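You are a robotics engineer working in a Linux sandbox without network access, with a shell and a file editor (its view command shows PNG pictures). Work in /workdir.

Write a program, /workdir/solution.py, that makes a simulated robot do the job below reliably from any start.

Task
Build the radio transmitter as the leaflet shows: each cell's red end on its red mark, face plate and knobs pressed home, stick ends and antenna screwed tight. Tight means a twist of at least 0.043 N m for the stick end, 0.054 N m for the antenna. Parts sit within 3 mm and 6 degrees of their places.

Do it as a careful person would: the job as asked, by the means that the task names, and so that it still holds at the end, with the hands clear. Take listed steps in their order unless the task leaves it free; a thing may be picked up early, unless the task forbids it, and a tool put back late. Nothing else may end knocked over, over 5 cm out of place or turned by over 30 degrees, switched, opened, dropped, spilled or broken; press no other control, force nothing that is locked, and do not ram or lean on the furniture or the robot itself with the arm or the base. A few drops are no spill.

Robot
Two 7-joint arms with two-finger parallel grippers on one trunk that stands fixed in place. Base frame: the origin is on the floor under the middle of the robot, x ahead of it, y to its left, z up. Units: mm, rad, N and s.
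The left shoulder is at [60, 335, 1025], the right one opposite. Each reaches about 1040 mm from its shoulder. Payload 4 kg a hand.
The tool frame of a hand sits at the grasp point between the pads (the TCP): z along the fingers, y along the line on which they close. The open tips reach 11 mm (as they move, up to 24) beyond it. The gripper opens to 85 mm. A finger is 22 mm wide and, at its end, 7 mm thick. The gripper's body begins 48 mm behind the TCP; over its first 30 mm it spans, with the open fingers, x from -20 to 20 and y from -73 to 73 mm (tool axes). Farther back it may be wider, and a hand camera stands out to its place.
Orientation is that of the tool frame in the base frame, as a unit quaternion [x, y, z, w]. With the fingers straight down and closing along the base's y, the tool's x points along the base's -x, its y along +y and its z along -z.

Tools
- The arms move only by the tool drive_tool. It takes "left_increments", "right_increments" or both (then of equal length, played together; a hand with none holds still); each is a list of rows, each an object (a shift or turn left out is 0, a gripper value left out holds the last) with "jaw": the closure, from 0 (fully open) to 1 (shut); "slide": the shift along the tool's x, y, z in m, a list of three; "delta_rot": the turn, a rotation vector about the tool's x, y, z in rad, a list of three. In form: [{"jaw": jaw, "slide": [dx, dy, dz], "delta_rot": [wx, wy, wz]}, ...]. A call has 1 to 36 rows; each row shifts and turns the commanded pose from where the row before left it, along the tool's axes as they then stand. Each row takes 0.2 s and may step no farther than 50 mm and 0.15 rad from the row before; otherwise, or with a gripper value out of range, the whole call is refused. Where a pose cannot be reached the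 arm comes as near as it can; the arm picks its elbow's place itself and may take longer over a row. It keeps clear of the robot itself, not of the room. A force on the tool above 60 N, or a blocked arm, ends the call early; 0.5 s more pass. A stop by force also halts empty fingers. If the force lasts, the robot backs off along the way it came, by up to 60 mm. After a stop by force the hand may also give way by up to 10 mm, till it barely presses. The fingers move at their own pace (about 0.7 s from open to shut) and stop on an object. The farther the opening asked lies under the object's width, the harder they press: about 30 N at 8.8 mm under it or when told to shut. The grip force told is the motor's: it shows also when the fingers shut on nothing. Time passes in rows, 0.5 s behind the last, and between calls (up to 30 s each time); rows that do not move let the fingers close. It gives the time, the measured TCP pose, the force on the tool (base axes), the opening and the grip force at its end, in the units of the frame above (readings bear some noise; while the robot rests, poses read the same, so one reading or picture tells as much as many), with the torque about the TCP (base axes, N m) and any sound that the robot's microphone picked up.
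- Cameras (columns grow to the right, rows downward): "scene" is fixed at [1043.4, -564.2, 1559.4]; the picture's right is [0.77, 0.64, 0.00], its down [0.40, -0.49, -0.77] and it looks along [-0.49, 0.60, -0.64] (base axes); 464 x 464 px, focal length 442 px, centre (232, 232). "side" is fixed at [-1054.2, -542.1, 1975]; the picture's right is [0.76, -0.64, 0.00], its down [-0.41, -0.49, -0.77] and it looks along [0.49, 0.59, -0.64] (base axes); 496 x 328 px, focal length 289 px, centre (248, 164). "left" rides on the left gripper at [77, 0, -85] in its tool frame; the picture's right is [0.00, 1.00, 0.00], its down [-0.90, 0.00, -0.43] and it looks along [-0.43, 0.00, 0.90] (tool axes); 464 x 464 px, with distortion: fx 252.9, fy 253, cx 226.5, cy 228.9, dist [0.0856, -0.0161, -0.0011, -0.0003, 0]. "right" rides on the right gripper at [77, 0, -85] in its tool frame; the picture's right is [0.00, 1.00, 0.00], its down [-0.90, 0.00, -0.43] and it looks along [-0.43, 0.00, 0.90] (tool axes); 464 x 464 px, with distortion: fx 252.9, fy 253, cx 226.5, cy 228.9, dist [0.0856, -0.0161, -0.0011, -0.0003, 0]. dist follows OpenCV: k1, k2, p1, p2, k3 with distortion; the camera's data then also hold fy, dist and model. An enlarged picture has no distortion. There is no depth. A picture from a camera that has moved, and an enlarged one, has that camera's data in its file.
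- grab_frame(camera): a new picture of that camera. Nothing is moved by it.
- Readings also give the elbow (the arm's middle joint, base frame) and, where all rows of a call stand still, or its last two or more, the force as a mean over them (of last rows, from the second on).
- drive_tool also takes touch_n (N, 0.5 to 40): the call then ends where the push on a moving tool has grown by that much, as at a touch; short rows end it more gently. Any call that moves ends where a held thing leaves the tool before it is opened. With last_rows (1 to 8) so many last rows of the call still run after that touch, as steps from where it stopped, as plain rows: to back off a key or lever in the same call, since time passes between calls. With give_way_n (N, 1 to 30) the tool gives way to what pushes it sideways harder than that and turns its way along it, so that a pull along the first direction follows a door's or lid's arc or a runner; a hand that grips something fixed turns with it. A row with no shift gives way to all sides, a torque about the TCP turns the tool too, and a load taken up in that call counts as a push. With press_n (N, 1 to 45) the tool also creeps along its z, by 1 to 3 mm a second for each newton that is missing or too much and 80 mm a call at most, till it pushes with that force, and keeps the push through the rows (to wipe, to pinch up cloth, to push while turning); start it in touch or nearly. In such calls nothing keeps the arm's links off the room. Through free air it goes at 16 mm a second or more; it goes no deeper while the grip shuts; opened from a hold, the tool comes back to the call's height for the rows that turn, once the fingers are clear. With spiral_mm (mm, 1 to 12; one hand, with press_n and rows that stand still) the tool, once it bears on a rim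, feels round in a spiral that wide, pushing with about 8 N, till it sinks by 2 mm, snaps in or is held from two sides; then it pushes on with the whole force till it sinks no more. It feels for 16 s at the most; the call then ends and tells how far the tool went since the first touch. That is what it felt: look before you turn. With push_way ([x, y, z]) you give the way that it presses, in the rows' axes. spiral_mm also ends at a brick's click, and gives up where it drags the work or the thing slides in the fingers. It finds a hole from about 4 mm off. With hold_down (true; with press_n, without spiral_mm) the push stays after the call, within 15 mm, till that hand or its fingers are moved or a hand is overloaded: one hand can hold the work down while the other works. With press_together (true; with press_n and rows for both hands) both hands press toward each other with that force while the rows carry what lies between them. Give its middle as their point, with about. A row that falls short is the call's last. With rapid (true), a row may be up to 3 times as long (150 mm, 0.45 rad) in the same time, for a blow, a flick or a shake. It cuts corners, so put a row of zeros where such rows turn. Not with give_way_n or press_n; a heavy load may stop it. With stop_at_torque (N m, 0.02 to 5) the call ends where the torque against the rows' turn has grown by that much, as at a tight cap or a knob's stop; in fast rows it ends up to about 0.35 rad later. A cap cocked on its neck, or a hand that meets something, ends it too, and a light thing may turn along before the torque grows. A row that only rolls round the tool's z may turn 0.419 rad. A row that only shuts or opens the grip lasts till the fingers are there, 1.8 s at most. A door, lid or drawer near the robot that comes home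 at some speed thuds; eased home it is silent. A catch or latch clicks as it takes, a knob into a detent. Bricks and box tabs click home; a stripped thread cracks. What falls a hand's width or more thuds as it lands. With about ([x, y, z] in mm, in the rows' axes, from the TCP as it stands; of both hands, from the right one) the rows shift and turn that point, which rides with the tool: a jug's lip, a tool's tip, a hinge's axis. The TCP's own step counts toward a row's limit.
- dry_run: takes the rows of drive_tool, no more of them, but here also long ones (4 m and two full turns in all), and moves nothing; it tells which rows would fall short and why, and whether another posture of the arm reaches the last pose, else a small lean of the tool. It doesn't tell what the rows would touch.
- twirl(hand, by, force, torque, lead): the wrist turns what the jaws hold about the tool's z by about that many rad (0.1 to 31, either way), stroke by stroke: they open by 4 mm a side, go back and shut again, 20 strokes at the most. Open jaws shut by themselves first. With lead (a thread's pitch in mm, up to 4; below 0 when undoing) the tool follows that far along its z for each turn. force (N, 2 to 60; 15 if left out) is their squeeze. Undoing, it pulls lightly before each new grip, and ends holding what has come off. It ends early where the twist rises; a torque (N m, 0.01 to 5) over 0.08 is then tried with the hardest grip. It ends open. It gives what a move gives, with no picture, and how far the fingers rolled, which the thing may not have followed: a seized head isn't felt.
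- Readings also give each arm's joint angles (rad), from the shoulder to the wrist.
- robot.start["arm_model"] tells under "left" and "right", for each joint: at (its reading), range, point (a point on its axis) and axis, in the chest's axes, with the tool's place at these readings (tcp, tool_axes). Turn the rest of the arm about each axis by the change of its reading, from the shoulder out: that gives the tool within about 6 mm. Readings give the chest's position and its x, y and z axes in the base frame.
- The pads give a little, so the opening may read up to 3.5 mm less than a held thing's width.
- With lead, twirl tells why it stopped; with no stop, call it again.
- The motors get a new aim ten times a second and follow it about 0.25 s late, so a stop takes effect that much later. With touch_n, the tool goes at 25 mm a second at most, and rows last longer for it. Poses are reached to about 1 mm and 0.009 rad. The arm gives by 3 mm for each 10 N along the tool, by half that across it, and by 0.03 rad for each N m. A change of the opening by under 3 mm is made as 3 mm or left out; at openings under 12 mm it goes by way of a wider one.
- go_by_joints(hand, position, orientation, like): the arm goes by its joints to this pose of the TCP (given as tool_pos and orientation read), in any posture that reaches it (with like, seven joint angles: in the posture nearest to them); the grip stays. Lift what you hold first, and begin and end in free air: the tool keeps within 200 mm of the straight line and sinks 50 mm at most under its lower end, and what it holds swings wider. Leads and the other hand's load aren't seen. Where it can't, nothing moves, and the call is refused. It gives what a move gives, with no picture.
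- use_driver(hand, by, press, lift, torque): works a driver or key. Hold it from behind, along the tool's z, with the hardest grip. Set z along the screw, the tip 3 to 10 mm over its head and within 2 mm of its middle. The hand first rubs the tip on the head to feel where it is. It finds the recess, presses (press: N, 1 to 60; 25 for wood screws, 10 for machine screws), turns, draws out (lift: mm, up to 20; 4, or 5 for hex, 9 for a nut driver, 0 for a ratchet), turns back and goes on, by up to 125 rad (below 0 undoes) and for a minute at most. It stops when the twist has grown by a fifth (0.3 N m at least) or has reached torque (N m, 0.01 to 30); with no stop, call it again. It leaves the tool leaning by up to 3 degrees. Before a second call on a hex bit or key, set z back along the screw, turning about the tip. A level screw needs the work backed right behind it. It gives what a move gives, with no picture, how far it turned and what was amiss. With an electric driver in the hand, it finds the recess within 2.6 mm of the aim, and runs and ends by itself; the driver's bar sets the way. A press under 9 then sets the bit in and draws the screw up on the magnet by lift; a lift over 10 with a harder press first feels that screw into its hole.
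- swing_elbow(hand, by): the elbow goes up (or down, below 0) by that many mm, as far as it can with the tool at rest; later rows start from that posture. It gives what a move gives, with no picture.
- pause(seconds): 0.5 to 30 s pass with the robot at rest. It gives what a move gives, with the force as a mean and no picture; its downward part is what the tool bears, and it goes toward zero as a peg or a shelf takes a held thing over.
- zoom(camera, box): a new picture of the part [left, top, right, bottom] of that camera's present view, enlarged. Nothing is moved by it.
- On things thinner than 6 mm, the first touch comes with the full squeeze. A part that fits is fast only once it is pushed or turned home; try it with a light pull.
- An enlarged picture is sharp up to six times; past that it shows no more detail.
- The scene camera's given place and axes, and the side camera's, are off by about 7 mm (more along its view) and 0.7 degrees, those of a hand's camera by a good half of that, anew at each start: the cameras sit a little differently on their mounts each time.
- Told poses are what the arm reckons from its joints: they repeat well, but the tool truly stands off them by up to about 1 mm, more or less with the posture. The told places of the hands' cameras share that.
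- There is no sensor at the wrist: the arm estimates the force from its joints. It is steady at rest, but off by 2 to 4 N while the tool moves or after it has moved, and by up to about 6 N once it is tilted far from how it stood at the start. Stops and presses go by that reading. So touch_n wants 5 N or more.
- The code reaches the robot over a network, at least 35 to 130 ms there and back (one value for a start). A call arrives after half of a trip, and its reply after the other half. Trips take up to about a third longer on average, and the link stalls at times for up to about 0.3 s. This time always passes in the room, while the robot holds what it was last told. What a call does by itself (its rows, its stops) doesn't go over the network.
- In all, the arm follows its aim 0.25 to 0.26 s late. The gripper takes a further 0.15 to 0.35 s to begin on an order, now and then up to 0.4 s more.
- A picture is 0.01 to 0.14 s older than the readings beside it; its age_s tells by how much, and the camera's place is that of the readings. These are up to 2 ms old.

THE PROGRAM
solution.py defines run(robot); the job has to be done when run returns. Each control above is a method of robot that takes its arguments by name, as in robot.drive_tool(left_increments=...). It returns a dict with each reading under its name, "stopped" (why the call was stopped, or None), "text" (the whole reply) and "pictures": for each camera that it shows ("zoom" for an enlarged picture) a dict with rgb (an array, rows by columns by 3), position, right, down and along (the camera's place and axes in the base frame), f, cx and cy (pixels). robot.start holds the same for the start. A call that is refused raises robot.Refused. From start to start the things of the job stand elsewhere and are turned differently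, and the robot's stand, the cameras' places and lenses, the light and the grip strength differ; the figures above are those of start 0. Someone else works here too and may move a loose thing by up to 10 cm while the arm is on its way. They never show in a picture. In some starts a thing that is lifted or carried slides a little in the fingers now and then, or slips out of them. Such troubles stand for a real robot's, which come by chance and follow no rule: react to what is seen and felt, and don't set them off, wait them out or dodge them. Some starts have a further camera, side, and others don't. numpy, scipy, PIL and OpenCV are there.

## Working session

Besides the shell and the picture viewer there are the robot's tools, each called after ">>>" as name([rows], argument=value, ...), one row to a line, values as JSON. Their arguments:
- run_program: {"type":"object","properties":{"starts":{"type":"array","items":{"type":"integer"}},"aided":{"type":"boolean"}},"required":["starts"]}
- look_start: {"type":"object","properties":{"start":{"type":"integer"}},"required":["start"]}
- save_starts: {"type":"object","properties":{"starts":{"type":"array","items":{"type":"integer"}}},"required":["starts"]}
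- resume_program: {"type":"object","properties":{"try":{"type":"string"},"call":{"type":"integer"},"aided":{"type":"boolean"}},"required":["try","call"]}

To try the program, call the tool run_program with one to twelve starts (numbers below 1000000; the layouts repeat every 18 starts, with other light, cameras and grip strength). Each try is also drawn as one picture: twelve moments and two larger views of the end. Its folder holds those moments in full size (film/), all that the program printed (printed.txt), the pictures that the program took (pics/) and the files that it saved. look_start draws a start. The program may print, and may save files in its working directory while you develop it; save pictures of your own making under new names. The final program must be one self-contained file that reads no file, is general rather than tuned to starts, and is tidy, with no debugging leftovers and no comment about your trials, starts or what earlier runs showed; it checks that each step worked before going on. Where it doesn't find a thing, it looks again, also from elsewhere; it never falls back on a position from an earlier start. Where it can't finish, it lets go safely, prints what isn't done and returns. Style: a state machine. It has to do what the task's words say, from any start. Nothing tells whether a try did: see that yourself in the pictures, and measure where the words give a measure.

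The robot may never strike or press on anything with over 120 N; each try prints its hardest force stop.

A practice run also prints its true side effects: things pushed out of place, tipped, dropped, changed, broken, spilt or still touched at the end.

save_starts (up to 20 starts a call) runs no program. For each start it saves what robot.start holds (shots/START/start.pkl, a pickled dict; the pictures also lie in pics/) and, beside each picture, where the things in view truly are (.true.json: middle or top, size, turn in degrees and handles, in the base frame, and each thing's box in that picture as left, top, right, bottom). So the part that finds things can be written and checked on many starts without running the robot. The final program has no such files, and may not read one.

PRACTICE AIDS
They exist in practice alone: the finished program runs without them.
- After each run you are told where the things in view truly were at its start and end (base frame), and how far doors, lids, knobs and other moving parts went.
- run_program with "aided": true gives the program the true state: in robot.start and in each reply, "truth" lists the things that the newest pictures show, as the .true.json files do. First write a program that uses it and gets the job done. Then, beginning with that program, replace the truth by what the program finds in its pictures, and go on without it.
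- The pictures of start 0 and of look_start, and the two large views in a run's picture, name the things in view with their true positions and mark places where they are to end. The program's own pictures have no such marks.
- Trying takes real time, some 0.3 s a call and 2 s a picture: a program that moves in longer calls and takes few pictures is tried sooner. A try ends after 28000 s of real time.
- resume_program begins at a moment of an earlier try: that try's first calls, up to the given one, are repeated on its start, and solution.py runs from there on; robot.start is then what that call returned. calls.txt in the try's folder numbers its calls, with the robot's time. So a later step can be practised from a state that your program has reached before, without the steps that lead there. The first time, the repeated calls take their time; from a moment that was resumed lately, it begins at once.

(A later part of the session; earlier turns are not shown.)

```bash
cd /workdir && cat src/c_product* src/d_arm*
```

```text
# ---------------------------------------------------------------- the product

UPRIGHT, LYING, FLIPPED = np.eye(4), spin(Y, 90), spin(Y, 180)
ROUND = 24


@dataclass(eq=False)
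class Kind:
    name: str
    colour: str                 # that of its first solid
    solids: list                # convex point sets
    outlines: list
    widths: tuple               # along x, y, z; 0 where it is not to be gripped
    holds: tuple                # heights of the points that the pads may close on, the best first
    turns: int                  # how many turns about z give the same thing
    entry: float                # how far it sinks into its seat before it is fastened
    rests: tuple = (UPRIGHT, LYING)
    twins: tuple = ()           # turns that leave its silhouette about the same
    mark: Outline = None        # what tells the twins apart
    depths: tuple = (7, 4, 1.5)  # how far the finger tips may pass the point, the best first
    fastening: str = 'set'
    drop: float = 0.0           # how far over its seat it may be let go
    thread: tuple = (0, 0)      # turns to go, pitch
    flutes: tuple = None        # count, radius, lowest and highest z

    def __post_init__(self):
        self.points = np.vstack(self.solids)
        self.middle = (self.points.min(0) + self.points.max(0)) / 2
        self.size = np.ptp(self.points, axis=0).max()
        self.spare = self.thread[0] * self.thread[1]  # the thread's length
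        self.skin = np.vstack([block(*zip(solid.min(0), solid.max(0)), 12) for solid in self.solids])


@dataclass(eq=False)
class Thing:
    kind: Kind
    pose: np.ndarray
    fitted: bool = False

    @property
    def middle(self):
        return at(self.pose, self.kind.middle)

    @property
    def solids(self):
        return [moved(self.pose, solid) for solid in self.kind.solids]


def module(name, colour, half, height, face, long_axis):
    body = corners((-half[0], half[0]), (-half[1], half[1]), (0, height))
    middle = body.mean(0)
    bevelled = np.vstack([body - 1.1 * np.sign(body - middle) * (1 - axis) for axis in (X, Y, Z)])
    mark = Outline(oblong(*face, height), 'pale' if colour == 'yellow' else 'either', Z)
    return Kind(name, colour, [body], [Outline(bevelled, colour), mark], (2 * half[0], 2 * half[1], height),
                (height - 4, height / 2, 4), 2, 10, rests=(UPRIGHT, spin(long_axis, 90), swing(long_axis, Z)),
                twins=tuple(spin(long_axis, turn) for turn in (90, 180, 270)), mark=mark, drop=4)


def knob(name, colour, look, core, radius, height):
    body = lathe((radius, 0), (radius, height))
    outlines = [Outline(body, look, rough=0.35), Outline(ring(radius, height, 36), 'either', Z, rough=0.35),
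                Outline(ring(radius, 0, 36), 'either', -Z, rough=0.35)]
    return Kind(name, colour, [body], outlines, (0, 2 * core, height), (11, 5), ROUND, 10,
                twins=(FLIPPED,), mark=Outline(ring(3.2, 0), 'either', -Z), fastening='press', drop=3)


def make_gimbal():
    dome = lathe(*[(np.sqrt(16.3 ** 2 - (z - 26) ** 2), z) for z in np.linspace(25, 41.8, 9)])
    body, stud = corners((-21, 21), (-21, 21), (0, 25)), lathe((2.3, 43), (2.3, 52))
    outlines = [Outline(oblong(20.85, 20.85, 24.5), 'either', Z), Outline(dome, 'dark'),
                Outline(lathe((3.85, 41.3), (3.85, 42.8)), 'pale'), Outline(stud, 'pale', keep=lambda p: p[:, 2] > 46)]
    return Kind('stick gimbal', 'black', [dome, body, stud], outlines, (0, 42, 0), (20, 12), 4, 10, drop=4)


def make_cell():
    green, red = lathe((8.9, 0), (8.9, 53)), lathe((8.9, 53), (8.9, 63.6))
    outlines = [Outline(green, 'green', keep=lambda p: p[:, 2] < 52, rough=0.4),
                Outline(red, 'red', keep=lambda p: p[:, 2] > 54, rough=0.4)]
    return Kind('cell', 'green', [green, red], outlines, (0, 18, 0), (32.5,), ROUND, 11,
                rests=(LYING,), twins=(FLIPPED,), depths=(3, 2, 1), drop=6)


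def make_plate():
    sheet, handle = corners((-90, 90), (-85, 85), (0, 3)), corners((-8.3, 15.7), (-7, 7), (3, 21))
    outlines = [Outline(oblong(90.2, 85.2, 3), 'either', Z), Outline(oblong(15, 29, 3, (-65.2, 5)), 'dark', Z),
                Outline(oblong(10.6, 24.2, 3, (-65.2, 5)), 'pale', Z)]
    outlines += [Outline(ring(24.1, 3, 48, (30, y)), 'dark', Z) for y in (-47.1, 47.1)]
    return Kind('face plate', None, [sheet, handle], outlines, (0, 14, 0), (16,), 1, 15, rests=(UPRIGHT,),
                fastening='press')


def make_stick_end():
    body, cap = lathe((6.9, 0), (6.9, 21)), lathe((7.35, 21), (7.35, 24), (6.5, 25))
    return Kind('stick end', 'red', [body, cap], [Outline(body, 'red'), Outline(cap, 'red')], (0, 15, 25), (20, 12, 5),
                ROUND, 6, rests=(UPRIGHT, spin(Y, 87)), twins=(FLIPPED,), mark=Outline(ring(2.9, 0), 'either', -Z),
                fastening='screw', thread=(6, 0.8), flutes=(20, 6.7, 3, 17))


def make_antenna():
    rod, base = lathe((6.65, 12.5), (6.65, 42), (4.9, 85), (3, 88)), lathe((7, 0), (7, 12))
    return Kind('antenna', 'black', [rod, base], [Outline(rod, 'dark')], (0, 14, 0), (30, 44), ROUND, 8,
                twins=(FLIPPED,), fastening='screw', thread=(3, 1.0), flutes=(18, 6.8, 2, 10))


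RADIO = module('radio module', 'yellow', (20, 11), 21, (14, 8), X)
DISPLAY = module('display module', 'blue', (12.9, 26.9), 26, (10.55, 24.1), Y)
MENU_KNOB = knob('menu knob', 'orange', 'orange', 13.3, 14.3, 16)
TRIM_KNOB = knob('trim knob', 'teal', 'cool', 8, 8.65, 17)
GIMBAL, CELL, PLATE, STICK_END, ANTENNA = make_gimbal(), make_cell(), make_plate(), make_stick_end(), make_antenna()

# The frame of the case has its origin in the middle of its underside.
POCKETS = [((29.4, 0), 20.6, 11.6), ((30.2, 47), 21.6, 21.6), ((30.2, -47), 21.6, 21.6), ((-65.1, 5), 13.6, 27.6)]
BAYS = [(-21, 40), (-21, -40)]
POSTS = [(-64, -62.1), (73, 62.1), (73, -62.1)]
AERIAL = (74, 0)
FRAMES = [Outline(oblong(x + rim, y + rim, 14, centre), look, Z)
          for centre, x, y in POCKETS for rim, look in ((3.1, 'pale'), (0, 'dark'))]
CASE = [Outline(corners((-90.1, 90.1), (-85.1, 85.1), (0, 32)), 'dark', keep=lambda p: p[:, 2] > 31.7)] \
    + FRAMES + [Outline(ring(7, 30.6, 24, centre), 'pale', Z) for centre in POSTS]


def fence(half_x, half_y, thickness, top, centre=(0, 0)):
    """The tops of four walls round an oblong."""
    x, y, half = half_x + thickness / 2, half_y + thickness / 2, thickness / 2
    return [oblong(half, y + half, top, np.add(centre, (side * x, 0))) for side in (-1, 1)] \
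        + [oblong(x + half, half, top, np.add(centre, (0, side * y))) for side in (-1, 1)]


CASE_TOPS = [oblong(90, 85, 4), *fence(86, 81, 4, 32), ring(5, 36, 12, AERIAL), ring(3, 47, 12, AERIAL)] \
    + [top for centre, x, y in POCKETS for top in fence(x, y, 3, 14, centre)] \
    + [top for centre in BAYS for top in (oblong(10, 34, 10, centre), *fence(9.6, 33.5, 3, 20.5, centre))] \
    + [ring(radius, z, 12, centre) for centre in POSTS for radius, z in ((7, 31), (3, 47))]
BOARD, TABLE = oblong(145, 300, 0, (-20, 0)), -12
BOARD_TOPS = [BOARD, *fence(92, 87, 8, 12)] \
    + [oblong(20, 2, 4, (-115, y + side)) for y in (-199, -261) for side in (-11.7, 11.7)] \
    + [oblong(80, 6, 12, (25, 205 + side)) for side in (-62, 62)]


def leaflet(red_ends):
    """The seats in the leaflet's order, as kinds and poses in the case."""
    radio, *gimbals, display = (shift(*centre, 4) for centre, _, _ in POCKETS)
    cells = [shift(*bay, 19) @ spin(Z, 90 * end) @ LYING @ shift(0, 0, -32.5) for bay, end in zip(BAYS, red_ends)]
    return [(RADIO, radio), *((GIMBAL, pose) for pose in gimbals), *((CELL, pose) for pose in cells),
            (DISPLAY, display), (PLATE, shift(0, 0, 32)), *((STICK_END, pose @ shift(0, 0, 42)) for pose in gimbals),
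            *((kind, shift(*post, 37)) for kind, post in zip((MENU_KNOB, TRIM_KNOB, TRIM_KNOB), POSTS)),
            (ANTENNA, shift(*AERIAL, 36))]


def finger_patches(width):
    """The light side of each finger's pad holder: its long edges, its front and its rear."""
    front, sideways = tip_length(width) - 4.2, LYING[:3, :3].T
    patches = []
    for side in (-1, 1):
        y = side * (width / 2 + 4.07)
        patches += [Outline(oblong(15, 2.54, 11, (16 - front, y)) @ sideways, 'pale', X,
                            lambda p: abs(p[:, 2] - front + 16) < 14.9),
                    Outline(oblong(0.2, 2.5, 11, (0.2 - front, y - 0.9 * side)) @ sideways, 'either', X,
                            lambda p: p[:, 2] > front - 0.01),
                    Outline(oblong(0.2, 2, 11, (33.7 - front, y)) @ sideways, 'either', X,
                            lambda p: p[:, 2] < front - 33.89)]
    return patches


# ---------------------------------------------------------------- the arms

SWIVEL = np.radians(25)
GIVE = 0.67  # how far a pressing tool is commanded beyond its place, for each newton


def tip_length(width):
    """How far the finger tips stand beyond the TCP at this opening."""
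    return np.sqrt(57.5 ** 2 - (width / 2 - 5.7) ** 2) - 32.7


def finger_points(width):
    tip, half = tip_length(width), width / 2
    one = np.vstack([block((-11, 11), (half, half + 7), (tip - 4, tip), 4.5),
                     block((-11, 11), (half, half + 7), (tip - 24, tip - 11), 7.5),
                     block((-8, 8), (half + 8, half + 12.5), (tip - 31, tip - 9), 5.5)])
    return np.vstack([one, one * [1, -1, 1]])


def hand_points(width):
    tip, half = tip_length(width), width / 2
    knuckle = block((-16, 16), (half + 10, half + 30), (tip - 55, tip - 36), 16)
    return np.vstack([knuckle, knuckle * [1, -1, 1], block((-18, 18), (-70, 70), (-70, -50), 20),
                      block((-54, -36), (-14, 14), (-120, -76), 20), block((66, 98), (-13, 13), (-105, -77), 17),
                      block((40, 86), (-44, 44), (-150, -122), 25), ring(38, -90, 12), ring(45, -180, 12)])


class Chain:
    """Closed-form inverse kinematics of an arm with a ball shoulder and a ball wrist."""

    def __init__(self, model, chest):
        points, axes = np.array(model['point'], float), np.array(model['axis'], float)
        tool = np.array(model['tool_axes'], float).T
        self.shoulder = np.r_[points[0, :2], points[1, 2]] + chest
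        self.upper, self.fore = norm(points[3] - points[1]), norm(points[5] - points[3])
        self.hand = norm(model['tcp'] - points[5])
        for i in range(6, -1, -1):
            back = spin(axes[i], -np.degrees(model['at'][i]))[:3, :3]
            axes[i + 1:], tool = axes[i + 1:] @ back.T, back @ tool
        self.signs = np.round([axes[i, 1 if i % 2 else 2] for i in range(7)])
        self.tool = np.round(tool)

    @staticmethod
    def euler(m):
        return (np.arctan2(m[..., 1, 2], m[..., 0, 2]), np.arccos(np.clip(m[..., 2, 2], -1, 1)),
                np.arctan2(m[..., 2, 1], -m[..., 2, 0]))

    def posture(self, poses):
        """The joint angles at these poses, and the distance from the shoulder to the wrist."""
        way = poses[..., :3, 3] - self.hand * poses[..., :3, 2] - self.shoulder
        span, way = norm(way, axis=-1, keepdims=True), unit(way)
        up = unit(Z - way * way[..., 2:])
        bend = up * np.cos(SWIVEL) + np.sign(self.shoulder[1]) * np.cross(up, way) * np.sin(SWIVEL)
        reach = np.clip(span, 150, self.upper + self.fore - 0.1)
        along = (self.upper ** 2 - self.fore ** 2 + reach ** 2) / (2 * reach)
        elbow = along * way + np.sqrt(self.upper ** 2 - along ** 2) * bend
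        upper, fore, hinge = unit(elbow), unit(reach * way - elbow), np.cross(bend, way)
        q1, q2, q3 = self.euler(np.stack([np.cross(hinge, upper), hinge, upper], -1))
        q5, q6, q7 = self.euler(np.stack([np.cross(hinge, fore), hinge, fore], -2) @ poses[..., :3, :3] @ self.tool.T)
        flip = abs(q5) > 2.1
        q5, q6, q7 = wrapped(q5 + np.pi * flip), np.where(flip, -q6, q6), wrapped(q7 + np.pi * flip)
        q4 = np.radians(angle_between(upper, fore))
        return np.stack([q1, q2, q3, q4, q5, q6, q7], -1) * self.signs, span[..., 0]

    def strain(self, poses):
        """How awkward these poses are; infinite where they should not be used."""
        joints, span = self.posture(poses)
        q5, q6, q7 = np.moveaxis(abs(joints[..., 4:]), -1, 0)
        spare = self.upper + self.fore - span
        excess = np.stack([(60 - spare) / 45, (400 - span) / 80, (q5 - 1.3) / 0.7, (0.6 - q6) / 0.4,
                           (q6 - 1.6) / 0.3, (q7 - 2.3) / 0.55])
        return np.where(excess.max(0) > 1, np.inf, (np.maximum(excess, 0) ** 2).sum(0))

    def track(self, joints, poses):
        """The wrist's three joints, followed without a break from these angles through the poses."""
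        wrists = [joints[4:]]
        for wrist in self.posture(np.array(poses))[0][:, 4:]:
            steps = wrapped(np.array([wrist, wrist * [1, -1, 1] + [np.pi, 0, np.pi]]) - wrists[-1])
            wrists.append(wrists[-1] + steps[abs(steps).sum(1).argmin()])
        return np.array(wrists)


class Arm:
    def __init__(self, robot, side):
        self.robot, self.side = robot, side
        self.chain = Chain(robot.start['arm_model'][side], robot.start['chest position'])
        self.heard = ''
        self.read(robot.start)
        self.aim = self.pose
        self.told_mount = inv(self.pose) @ camera_pose(robot.start['pictures'][side])
        self.mount, self.balance = self.told_mount, np.full(3, 1 / 130, np.float32)
        self.outward = np.sign(self.chain.shoulder[1])
        self.rest = shift(self.chain.shoulder + [390, 50 * self.outward, -25]) @ spin(Z, 150 * self.outward) @ FLIPPED

    def read(self, reply):
        rotation = Rotation.from_quat(reply[self.side + '_orientation']).as_matrix()
        self.pose = frame(rotation, reply[self.side + '_tool_pos'])
        self.joints = np.array(reply[self.side + '_joint angles'])
        self.width = reply[self.side + '_width']
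        self.heard += ' '.join(text for text in reply['text'].split('\n') if text.startswith('heard'))

    def follow(self, steps, **options):
        """Plays poses and openings (numbers) in turn; tells whether a touch or a search ended it."""
        for first in range(0, len(steps), 36):
            rows = []
            for step in steps[first:first + 36]:
                if np.ndim(step):
                    change, self.aim = inv(self.aim) @ step, step
                    rows.append({'slide': (change[:3, 3] / 1000).tolist(), 'delta_rot': turn_of(change).tolist()})
                else:
                    rows.append({'jaw': float(np.clip(1 - step / 85, 0, 1))})
            try:
                reply = self.robot.drive_tool(**{self.side + '_increments': rows}, **options)
            except self.robot.Refused as refusal:
                self.aim = self.pose
                raise Setback(f'a move was refused: {refusal}')
            self.read(reply)
            short = 'out of reach' in reply['text']
            felt = 'touch_n' in options or 'press_n' in options
            self.aim = blend(self.aim, self.pose, 1 if short or reply['stopped'] or 'press_n' in options else 0.4)
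            if short or (reply['stopped'] and not felt):
                raise Setback(f"the {self.side} arm {reply['stopped'] or 'fell short'}")
            if reply['stopped']:
                return True
        return False

    def go(self, goal, stride=40.0, **options):
        return self.follow(line(self.aim, goal, stride), **options)

    def settle(self, goal):
        """Goes to the goal, and again while the tool stands beside it."""
        for _ in range(3):
            self.go(goal, 8)
            if norm((self.pose - goal)[:2, 3]) < 0.5:
                return

    def grip(self, width):
        self.follow([width])

    def press(self, force, steps=None, **options):
        """Pushes straight down with this force, at rest or through the given poses, and lets up again."""
        way = (-Z @ self.aim[:3, :3]).tolist()
        self.follow(steps or [self.aim] * 5, press_n=force, push_way=way, **options)
        try:
            self.jump(self.pose, self.joints)
        except Setback:
            self.aim = shift(0, 0, -GIVE * force) @ self.pose

    def snaps_under(self, *forces):
        """Pushes with these forces in turn till a snap has been heard, and tells whether one has."""
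        for force in forces:
            if 'snap' not in self.heard:
                self.press(force)
        return 'snap' in self.heard

    def holds(self, width):
        return abs(self.width + 1 - width) < 3.5

    def jump(self, goal, joints=None):
        """Goes by the joints, into this posture or else the one that the plans count on."""
        joints = self.chain.posture(goal)[0] if joints is None else joints
        try:
            reply = self.robot.go_by_joints(
                hand=self.side, position=goal[:3, 3].tolist(), like=joints.tolist(),
                orientation=Rotation.from_matrix(goal[:3, :3]).as_quat().tolist())
        except self.robot.Refused as refusal:
            raise Setback(f'a move was refused: {refusal}')
        self.read(reply)
        self.aim = self.pose if reply['stopped'] else goal
        if reply['stopped']:
            raise Setback(f"the {self.side} arm {reply['stopped']}")

    def strain(self, poses):
        """How awkward these poses are, with the other arm at rest; infinite where they should not be used."""
        across = -self.outward * poses[..., 1, 3]
        return self.chain.strain(poses) + np.where(across > 190, np.inf, np.maximum(across, 0) / 200)

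    def drawn_in(self, pose):
        """The pose, brought toward the shoulder if the arm would be stretched too far."""
        excess = self.chain.posture(pose)[1] - (self.chain.upper + self.chain.fore - 12)
        return shift(1.1 * max(excess, 0) * unit((self.chain.shoulder - pose[:3, 3]) * [1, 1, 0])) @ pose

    def glide(self, start, goal):
        """A straight path that leaves the wrist in its planned posture, or None."""
        lean = swing(start[:3, 2], goal[:3, 2])
        roll = np.degrees(turn_of(inv(lean @ start) @ goal)[2])
        for turn in (roll, roll - 360 * np.sign(roll)):
            tilt = turn_of(lean)
            count = int(max(norm(goal[:3, 3] - start[:3, 3]) / 40, (norm(tilt) + abs(np.radians(turn))) / 0.13)) + 1
            path = [frame((spin(tilt, np.degrees(t)) @ start @ spin(Z, turn * t))[:3, :3],
                          (1 - t) * start[:3, 3] + t * goal[:3, 3]) for t in np.arange(1, count + 1) / count]
            wrists = self.chain.track(self.joints, path)
            if (abs(wrists).max(0) < [2.6, 1.98, 2.97]).all() and abs(np.diff(wrists, axis=0)).max() < 0.8 \
                    and abs(wrists[-1] - self.chain.posture(goal)[0][4:]).max() < 0.1:
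                return path
        return None

    def fly(self, goal):
        path = self.glide(self.aim, goal)
        self.follow(path) if path else self.jump(goal)

    def picture(self, point=None, size=None):
        """An undistorted picture of the whole view, or of a square of this size round the point."""
        box = [0, 0, PIXELS, PIXELS]
        if point is not None:
            lens = self.robot.start['pictures'][self.side]
            x, y, depth = at(inv(self.pose @ self.mount), point)
            half = np.clip(lens['f'] * size / depth / 2, PIXELS / 12 + 1, PIXELS / 2)
            middle = np.clip(lens['f'] * np.array([x, y]) / depth + [lens['cx'], lens['cy']], half, PIXELS - half)
            box = np.r_[middle - half, middle + half].astype(int).tolist()
        return View(self, self.robot.zoom(camera=self.side, box=box)['pictures']['zoom'])

    def viewpoints(self, point, direction, distance):
        """The tool poses, one for each roll, at which the camera sees the point along this direction."""
        camera = shift(point - distance * unit(direction)) @ swing(Z, unit(direction))
        return np.array([camera @ spin(Z, roll) @ spin(X, -8) @ inv(self.mount) for roll in range(0, 360, 15)])
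```

```bash
cd /workdir && cat src/e_bench* src/f_plan*
```

```text
# ---------------------------------------------------------------- the bench and what lies on it

GRID = np.array([900, 1100])
CELL_X, CELL_Y = np.indices(GRID) - GRID[:, None, None] / 2
# how high other people's things may stand beside and behind the board
UNKNOWN = np.float32(np.maximum(np.interp(abs(CELL_Y) - BOARD[:, 1].max(), [2, 16, 36, 52, 110], [TABLE, 45, 55, 95, 105]),
                                np.interp(CELL_X - BOARD[:, 0].max(), [55, 160], [TABLE, 95])))
# spreads of the fits: of a new thing, of one that lies flat, of one seen before, ...
LOOSE, FLAT, NEARBY = (8, 8, 4, 10, 10, 25), (4, 4, 0.15, 0.2, 0.2, 10), (4, 4, 0.2, 0.3, 0.3, 8)
# ... of one in the hand, of one in its seat, and of the case
IN_HAND, IN_SEAT, IN_NEST = (1.5, 0.3, 1.5, 0.7, 5, 0.7), (0.8, 0.8, 1, 1.5, 1.5, 2), (1.5, 1.5, 1.5, 0.1, 0.1, 1)
SURE, FOUND = 0.7, 0.5  # the least scores of a fit and of a search


def heights_of(tops):
    """A map in the board's frame, one cell a mm, of how high these convex things stand."""
    heights = np.full(GRID, TABLE, np.float32)
    for top in sorted(tops, key=lambda points: points[:, 2].max()):
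        cells = np.rint(top[:, :2] + GRID / 2).astype(np.int32)[:, ::-1]
        cv2.fillConvexPoly(heights, cv2.convexHull(np.ascontiguousarray(cells)), float(top[:, 2].max()))
    return heights


def widened(heights, margin):
    return cv2.dilate(heights, cv2.getStructuringElement(cv2.MORPH_ELLIPSE, (2 * margin + 1,) * 2))


def look_up(heights, points):
    cells = np.clip(points[..., :2] + GRID / 2 + 0.5, 0, GRID - 1).astype(int)
    return heights[cells[..., 0], cells[..., 1]]


def blobs(view, kind, hidden, height):
    """The points at this height where the view has a patch of the kind's colour and size."""
    mask = np.uint8(view.map(kind.colour) * (1 - hidden) > 0.35)
    if kind is DISPLAY:
        mask = cv2.morphologyEx(mask, cv2.MORPH_CLOSE, np.ones((13, 13), np.uint8))
    extent = np.sort(np.ptp(kind.solids[0], axis=0))
    for contour in cv2.findContours(mask, cv2.RETR_CCOMP, cv2.CHAIN_APPROX_NONE)[0]:
        pixel, size, _ = cv2.minAreaRect(contour)
        point = view.ground(np.array(pixel), height)
        short, long = np.sort(size) * at(inv(view.camera), point)[2] / view.f
        if 0.5 * extent[0] < short < 1.9 * extent[1] and long < 1.9 * extent[2] and cv2.contourArea(contour, True) < 0:
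            yield point


def mark_evidence(views, thing):
    """1 if the pictures show the thing's mark where its pose puts it, -1 if they don't, 0 if they can't."""
    mark, votes = thing.kind.mark, 0
    for view in views if mark else ():
        to_camera = inv(view.camera) @ thing.pose
        for _, points, pixels, _ in trace(view, [mark], to_camera, View.shows):
            centre = mark.points.mean(0)
            inside, outside = (view.pixels(moved(to_camera, points + step * unit(points - centre))) for step in (-1.5, 1.6))
            if np.percentile(norm(inside - outside, axis=1), 10) > 2:
                inside, outside = (np.nan_to_num([view.read(view.rgb[..., i], side).mean() for i in range(3)])
                                   for side in (inside, outside))
                votes += 1 if norm(inside - outside) > 0.2 * norm(outside) else -1
    return np.sign(votes)


def flute_pattern(view, kind, seat):
    """The light and dark of the flutes that face the camera, along the girth of the seated part."""
    _, radius, low, high = kind.flutes
    pose = fit([view], kind.outlines, seat, IN_SEAT)[0]
    x, y, _ = at(inv(seat), view.camera[:3, 3])
    angles, heights = np.meshgrid(np.arctan2(y, x) + np.linspace(-0.9, 0.9, 100), np.linspace(low, high, 12))
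    points = np.stack([radius * np.cos(angles), radius * np.sin(angles), heights], -1)
    profile = np.nan_to_num(view.colours(moved(pose, points))).sum((0, 2))
    return unit(gaussian_filter1d(profile, 1.5) - gaussian_filter1d(profile, 7))


class Bench:
    def __init__(self, case):
        self.case = self.board = case
        self.things = []

    def local(self, points):
        return moved(inv(self.board), points)

    def move_case(self, motion):
        self.case = motion @ self.case
        for thing in self.things:
            if thing.fitted:
                thing.pose = motion @ thing.pose

    def heights(self, things):
        return heights_of(BOARD_TOPS + [self.local(moved(self.case, top)) for top in CASE_TOPS]
                          + [self.local(solid) for thing in things for solid in thing.solids])

    def floor(self, without=None):
        """The heights of all that a small part may lie on."""
        return self.heights([thing for thing in self.things
                             if (thing.fitted or thing.kind is PLATE) and thing is not without])

    def clearance(self, heights, poses, points):
        """For each pose, how far these points that ride with it stay over the heights."""
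        points = moved(inv(self.board) @ poses, points)
        return (points[..., 2] - look_up(heights, points)).min(-1)

    def sight(self, heights, load=None):
        """A test of which points a view shows past the hand, its load and things of these heights."""
        def shows(view, local):
            rays = local[:, None] - np.arange(3, 60, 2.5)[:, None] * unit(local)[:, None]
            free = view.shows(local) & (self.clearance(heights, view.camera, rays) > -1)
            if load is not None:
                cover = view.stencil([moved(inv(view.camera), solid) for solid in load.solids], 4)
                free &= view.read(cover, view.pixels(local)) < 0.5
            return free
        return shows

    def level(self, floor, point):
        return self.board[2, 3] + np.median(look_up(floor, self.local(point + ring(4, 0, 7))))

    def rested(self, kind, turn, eye, point, floor):
        """The pose, turned so, in which the kind rests with its first solid on the ray from the eye to the point."""
        points, centre = moved(turn, kind.points), at(turn, kind.solids[0].mean(0))
        for _ in range(2):
            height = self.level(floor, point) + centre[2] - points[:, 2].min()
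            point = eye + (point - eye) * (height - eye[2]) / (point - eye)[2]
        return shift(point - centre) @ turn

    def flattened(self, thing, floor):
        """The pose in which the thing lies flat, if it is near one."""
        kind, up = thing.kind, Z @ thing.pose[:3, :3]
        ups = np.vstack([np.eye(3), -np.eye(3)])
        if kind.turns == ROUND and abs(up[2]) < 0.5:
            slope = kind.rests[-1][2, 2]
            ups = np.array([np.r_[unit(up[:2]) * np.sqrt(1 - slope ** 2), slope]])
        up = thing.pose[:3, :3] @ ups[(ups @ up).argmax()]
        pose = about(thing.middle, swing(up, Z)) @ thing.pose
        sink = self.level(floor, thing.middle) - moved(pose, kind.points)[:, 2].min()
        return shift(0, 0, sink) @ pose if abs(sink) < 5 and angle_between(up, Z) < 9 else None

    def refine(self, views, kind, guess, floor):
        """A score, and the thing as these views show it near the guess; lying flat counts as likelier."""
        shows = self.sight(floor)
        pose, score = fit(views, kind.outlines, guess, LOOSE, shows=shows)
        for flat in [self.flattened(Thing(kind, near), floor) for near in (pose, guess)]:
            if flat is not None:
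                flat, support = fit(views, kind.outlines, flat, FLAT, shows=shows)
                if support + 0.15 > score:
                    pose, score = flat, support + 0.15
        return score, Thing(kind, pose)

    def recognise(self, views, kind, point, floor):
        """The ways in which a thing of this kind may lie near the point, as scores and things, the best first."""
        def ranked(turns):
            poses = (self.rested(kind, turn, views[0].camera[:3, 3], point, floor) for turn in turns)
            fits = (fit(views[:1], kind.outlines, pose, (8, 8, 1, 4, 4, 25), (5, 3, 1.5)) for pose in poses)
            return [pose for pose, _ in sorted(fits, key=lambda found: -found[1])]

        def best_of(poses):
            return max((self.refine(views, kind, pose, floor) for pose in poses), key=lambda found: found[0])

        poses = []
        for rest in kind.rests:
            period = 360 / kind.turns if rest is UPRIGHT else 180 if kind.mark else 360
            poses += ranked(spin(Z, yaw) @ rest for yaw in np.arange(0, period, 18))[:2]
        best = best_of(poses)
        if best[0] < 1:
            tilted = [spin(axis, 20) @ frame(pose[:3, :3], 0) for axis in ring(1, 0, 6) for pose in poses]
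            best = max(best, best_of(ranked(tilted)[:3]), key=lambda found: found[0])
        return self.weigh(views, best[1], floor)

    def weigh(self, views, thing, floor):
        """Of the thing and its twins, those that the views leave possible, with their scores, the best first."""
        kind = thing.kind
        ways = [self.refine(views, kind, thing.pose @ about(kind.middle, twin), floor) for twin in (UPRIGHT, *kind.twins)]
        odds = np.array([score + 0.3 * mark_evidence(views, way) for score, way in ways])
        return [ways[i] for i in np.argsort(-odds) if odds[i] > odds.max() - 0.15]

    def beyond_board(self, point):
        offset = abs(self.local(point[None])[0] - BOARD.mean(0)) - np.ptp(BOARD, axis=0) / 2
        return norm(np.maximum(offset[:2], 0))

    def leads(self, view, kind, thorough):
        """Points where a thing of this kind may lie that is not known yet; at first only on the bare board."""
        known = [thing for thing in self.things if not thorough or thing.kind.colour == kind.colour
                 or not (thing.fitted or thing.kind is PLATE)]
        solids = [solid for thing in known for solid in thing.solids] + [moved(self.case, CASE[0].points)] * (not thorough)
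        hidden = np.maximum(view.hand(), view.stencil([moved(inv(view.camera), solid) for solid in solids], 1))
        points = blobs(view, kind, hidden, self.board[2, 3] + (30 if kind.colour == 'black' else 8))
        return sorted((point for point in points if self.beyond_board(point) < (160 if thorough else 35)),
                      key=self.beyond_board)


# ---------------------------------------------------------------- planning

LEANS = np.arange(-13, 15) * 90 / 7
GOOD_ENOUGH, DETOUR = 5.0, 3.0
WIDE_GAP, NARROW_GAP, RELEASE_GAP = 5.0, 2.5, 2.0


@dataclass
class Move:
    """One hand takes a thing at one tool pose and lets it go at another."""
    thing: Thing
    arm: Arm
    take: np.ndarray
    put: np.ndarray
    width: float
    gap: float          # between each open finger and the thing
    cost: float         # infinite if it can't be made
    to_seat: bool
    rise: float = 0.0   # how far over its place the thing has to be let go


@cache
def grasps(kind):
    """Tool poses in the kind's frame, the widths there, and how poor each grasp is."""
    found = []
    for axis, width in zip((X, Y, Z), kind.widths):
        if not width:
            continue
        endwise = axis is Z
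        ahead = X if endwise else -Z
        signs = (1, -1) if endwise or kind.turns == 1 else (1,)
        leans = [0] if endwise and kind.turns == ROUND else LEANS
        holds = [kind.middle[2]] if endwise else kind.holds
        for sign, lean, (i, hold), (j, depth) in product(signs, leans, enumerate(holds), enumerate(kind.depths)):
            tool = shift(*kind.solids[-1].mean(0)[:2], hold) @ spin(axis, lean) \
                @ frame(np.c_[np.cross(sign * axis, ahead), sign * axis, ahead], 0) @ shift(0, 0, depth - tip_length(width))
            skin = moved(inv(tool), kind.skin)
            if ((skin[:, 2] < -42) & (abs(skin[:, 0]) < 24)).any():
                continue
            found.append((tool, width, 0.3 * i + 0.6 * j ** 2))
            slant = float(tool[2, 0] * tool[2, 2])
            corner_ways = () if kind.turns != ROUND else (1, -1) if endwise else (np.sign(slant),) * (abs(slant) > 0.35)
            found += [(tool @ shift(way * (3.5 + 0.65 * depth), 0, 0), width, 0.3 * (1 + i + j)) for way in corner_ways]
    return tuple(map(np.array, zip(*found)))


def variants(kind, pose):
    """The poses that look the same as this one; of a round thing, the first has its y axis level."""
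    if kind.turns == ROUND:
        pose = pose @ spin(Z, np.degrees(np.arctan2(pose[2, 1], pose[2, 0])))
    return np.array([pose @ spin(Z, 360 * i / kind.turns) for i in range(kind.turns)])


class Planner:
    """Finds the ways to move one thing among the others."""

    def __init__(self, arms, bench, thing, ignored=None):
        self.arms, self.bench, self.thing, self.kind = arms, bench, thing, thing.kind
        self.heights = bench.heights([other for other in bench.things if other not in (thing, ignored)])
        self.tight, self.roomy, self.coarse = (widened(self.heights, margin) for margin in (1, 4, 7))

    def fingers(self, heights, tools, width, gap):
        return self.bench.clearance(heights, tools, np.vstack([finger_points(width), finger_points(width + 2 * gap)]))

    def hover(self, pose, tools, width):
        """The tool poses raised till the finger tips are well clear of the thing at this pose."""
        tips = moved(tools, oblong(11, width / 2 + 7, tip_length(width)))[..., 2].min(-1)
        risk = -self.bench.clearance(UNKNOWN, tools, hand_points(width + 10))
        lifted = tools.copy()
        lifted[..., 2, 3] += np.maximum(moved(pose, self.kind.points)[:, 2].max() + 14 - tips,
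                                        np.maximum(risk, self.kind.entry + 18))
        return lifted

    def costs(self, pose, tools, width, gap, drop):
        """For each arm and tool pose: the cost of holding the thing so at this pose; and the rise that it needs."""
        costs = np.array([arm.strain(tools) for arm in self.arms])
        rise, use = np.zeros(len(tools)), np.isfinite(costs).any(0)
        tools = tools[use]
        lifted = self.hover(pose, tools, width)
        costs[:, use] = np.maximum(costs[:, use], [arm.strain(lifted) for arm in self.arms])
        rise[use] = np.maximum(0.7 - self.fingers(self.tight, tools, width, gap), 0)
        room = self.fingers(self.roomy, tools, width, gap) + rise[use]
        hand, risk = (self.bench.clearance(heights, tools, hand_points(width + 2 * gap)) for heights in (self.coarse, UNKNOWN))
        sight = unit(tip_length(width) * Z - self.arms[0].mount[:3, 3]) @ tools[:, 2, :3].T
        costs[:, use] += np.where((rise[use] > drop) | (hand < 4), np.inf, 0) + 0.15 * rise[use] \
            + np.clip((2.5 - room) / 3, 0, 0.8) + np.clip((20 - hand) / 20, 0, 1) + np.maximum(10 - risk, 0) / 6 \
            + 1.2 * (1 + sight) + (angle_between(tools[:, :3, 2], -Z) / 50) ** 2 + 5 * abs(tools[:, 2, 1])
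        return costs, rise

    def options(self, pose, gap, drop=0.0):
        """The costs by arm, grasp and variant of holding the thing at this pose, and the tool poses."""
        poses, widths, _ = grasps(self.kind)
        tools = variants(self.kind, pose) @ poses[:, None]
        costs = np.full((len(self.arms), *tools.shape[:2]), np.inf)
        likely = (tools[..., 2, 2] < -0.56) & (abs(tools[..., 2, 1]) < 0.42)
        for width in np.unique(widths):
            use = likely & (widths == width)[:, None]
            if use.any():
                costs[:, use] = self.costs(pose, tools[use], width, gap, drop)[0]
        return costs, tools

    def stations(self):
        """Poses at free spots of the board where the thing may be set down."""
        kind, stations = self.kind, []
        room = cv2.distanceTransform(np.uint8(self.heights == 0), cv2.DIST_L2, 3)
        worth = np.where(room > min(kind.size / 2, 25) + 10, np.minimum(room, 40) - 0.03 * abs(CELL_Y) - 0.08 * CELL_X, -np.inf)
        rests = [*kind.rests[:2], *[FLIPPED] * (kind.turns == ROUND and kind.mark is not None)]
        turns = [spin(Z, yaw) @ rest for rest in rests
                 for yaw in (np.arange(0, 360 / kind.turns, 15) if abs(rest[2, 2]) > 0.5 else range(0, 360, 30))]
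        for _ in range(0 if kind is PLATE else 6):
            cell = np.unravel_index(worth.argmax(), GRID)
            if np.isfinite(worth[cell]):
                spot = np.array([CELL_X[cell], CELL_Y[cell], 0])
                worth[np.hypot(CELL_X - spot[0], CELL_Y - spot[1]) < 75] = -np.inf
                for turn in turns:
                    foot = np.r_[at(turn, kind.middle)[:2], moved(turn, kind.points)[:, 2].min()]
                    if self.bench.clearance(self.roomy, self.bench.board @ shift(spot - foot) @ turn, kind.points) > -1:
                        stations.append(self.bench.board @ shift(spot - foot) @ turn)
        return stations

    def takes(self, gap, failures):
        """The options where the thing lies; tool poses like those that have failed cost more."""
        costs, tools = self.options(self.thing.pose, gap)
        for failure in failures:
            likeness = np.einsum('...ij,ij', tools[..., :3, :3], failure[:3, :3]) - 3
            costs += 2.5 * np.exp(6 * likeness - norm(tools[..., :3, 3] - failure[:3, 3], axis=-1) / 25)
        return costs + grasps(self.kind)[2][:, None], tools

    def cheapest(self, start, targets, onward, gap):
        totals = start[0].min(2) + np.array([costs.min(2) for costs, _ in targets]) + np.reshape(onward, (-1, 1, 1))
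        target, arm, grasp = np.unravel_index(totals.argmin(), totals.shape)
        take, put = (tools[grasp, costs[arm, grasp].argmin()] for costs, tools in (start, targets[target]))
        return Move(self.thing, self.arms[arm], take, put, grasps(self.kind)[1][grasp], gap, totals.min(), onward[target] == 0)

    def to_seat(self, seat, gap, failures):
        """The first move on the cheapest way to the seat, with up to two stops between."""
        start, targets = self.takes(gap, failures), [self.options(seat, RELEASE_GAP, self.kind.drop)]
        move = self.cheapest(start, targets, [0], gap)
        if move.cost < GOOD_ENOUGH or not np.isfinite(start[0]).any():
            return move
        targets += [self.options(station, WIDE_GAP) for station in self.stations()]
        costs = np.array([costs.min(2) for costs, _ in targets])
        links = np.array([(cost + costs + grasps(self.kind)[2]).min((1, 2)) for cost in costs]) + DETOUR
        onward = np.r_[0, links[1:, 0]]
        return self.cheapest(start, targets, np.r_[0, (links[1:] + onward).min(1)], gap)

    def away_from(self, point, gap, failures):
        """A move that takes the thing well away from the point, without changing the way that it rests."""
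        stations = self.stations() + [self.thing.pose]
        onward = [np.inf if norm(pose[:2, 3] - point[:2]) < 140 else DETOUR + abs(pose[2, 2] - self.thing.pose[2, 2])
                  for pose in stations]
        return self.cheapest(self.takes(gap, failures), [self.options(pose, WIDE_GAP) for pose in stations], onward, gap)

    def upright_grips(self, seat, gap):
        """The options at the seat that grip the thing near its top, with little lean."""
        costs, tools = self.options(seat, gap)
        poses, widths, poor = grasps(self.kind)
        good = (poses[:, 2, 2] < -0.75) & (widths == self.kind.widths[1])
        return np.where(good[:, None], costs + poor[:, None], np.inf), tools

    def stroke(self, seat):
        """The arm, the tool pose and the angle of the best clockwise stroke about the seat's axis."""
        costs, tools = self.upright_grips(seat, 4)
        best = (np.inf, None, None, None)
        for steps in range(2, 8):
            totals = np.max([np.roll(costs, i, 2) for i in range(steps + 1)], 0) + 16 / steps
            arm, grasp, variant = np.unravel_index(totals.argmin(), totals.shape)
            if totals.min() < best[0]:
                best = (totals.min(), self.arms[arm], tools[grasp, variant], steps * 360 / ROUND)
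        if best[1] is None:
            raise Setback(f'no hand can turn the {self.kind.name}')
        return best[1:]

    def push(self, seat):
        """The arm and the tool pose at which the shut finger tips bear on the top of the seated thing."""
        costs, tools = self.upright_grips(seat, RELEASE_GAP)
        costs = costs + 8 * (1 + tools[..., 2, 2])
        if not np.isfinite(costs.min()):
            raise Setback(f'no hand can press the {self.kind.name}')
        arm, grasp, variant = np.unravel_index(costs.argmin(), costs.shape)
        tool, knob = tools[grasp, variant], self.kind.solids[-1]
        corner = at(tool, [-8.5 * np.clip(tool[2, 0] / 0.15, -1, 1), 0, tip_length(0)])
        return self.arms[arm], shift(at(seat, [*knob.mean(0)[:2], knob[:, 2].max()]) - corner) @ tool


def next_move(arms, bench, thing, seat, failures):
    """The move that brings the thing nearer to its seat, or else one that takes a neighbour out of its way."""
    planner = Planner(arms, bench, thing)
    for gap in (WIDE_GAP, NARROW_GAP):
        move = planner.to_seat(seat, gap, failures)
        if np.isfinite(move.cost):
            return move
    neighbours = [other for other in bench.things if not other.fitted and other is not thing
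                  and norm(other.middle - thing.middle) < 135]
    for other in sorted(neighbours, key=lambda other: norm(other.middle - thing.middle)):
        if np.isfinite(Planner(arms, bench, thing, other).to_seat(seat, NARROW_GAP, failures).cost):
            for gap in (WIDE_GAP, NARROW_GAP):
                move = Planner(arms, bench, other).away_from(thing.middle, gap, failures)
                if np.isfinite(move.cost):
                    return move
    raise Setback(f'there is no way to take hold of the {thing.kind.name}')
```

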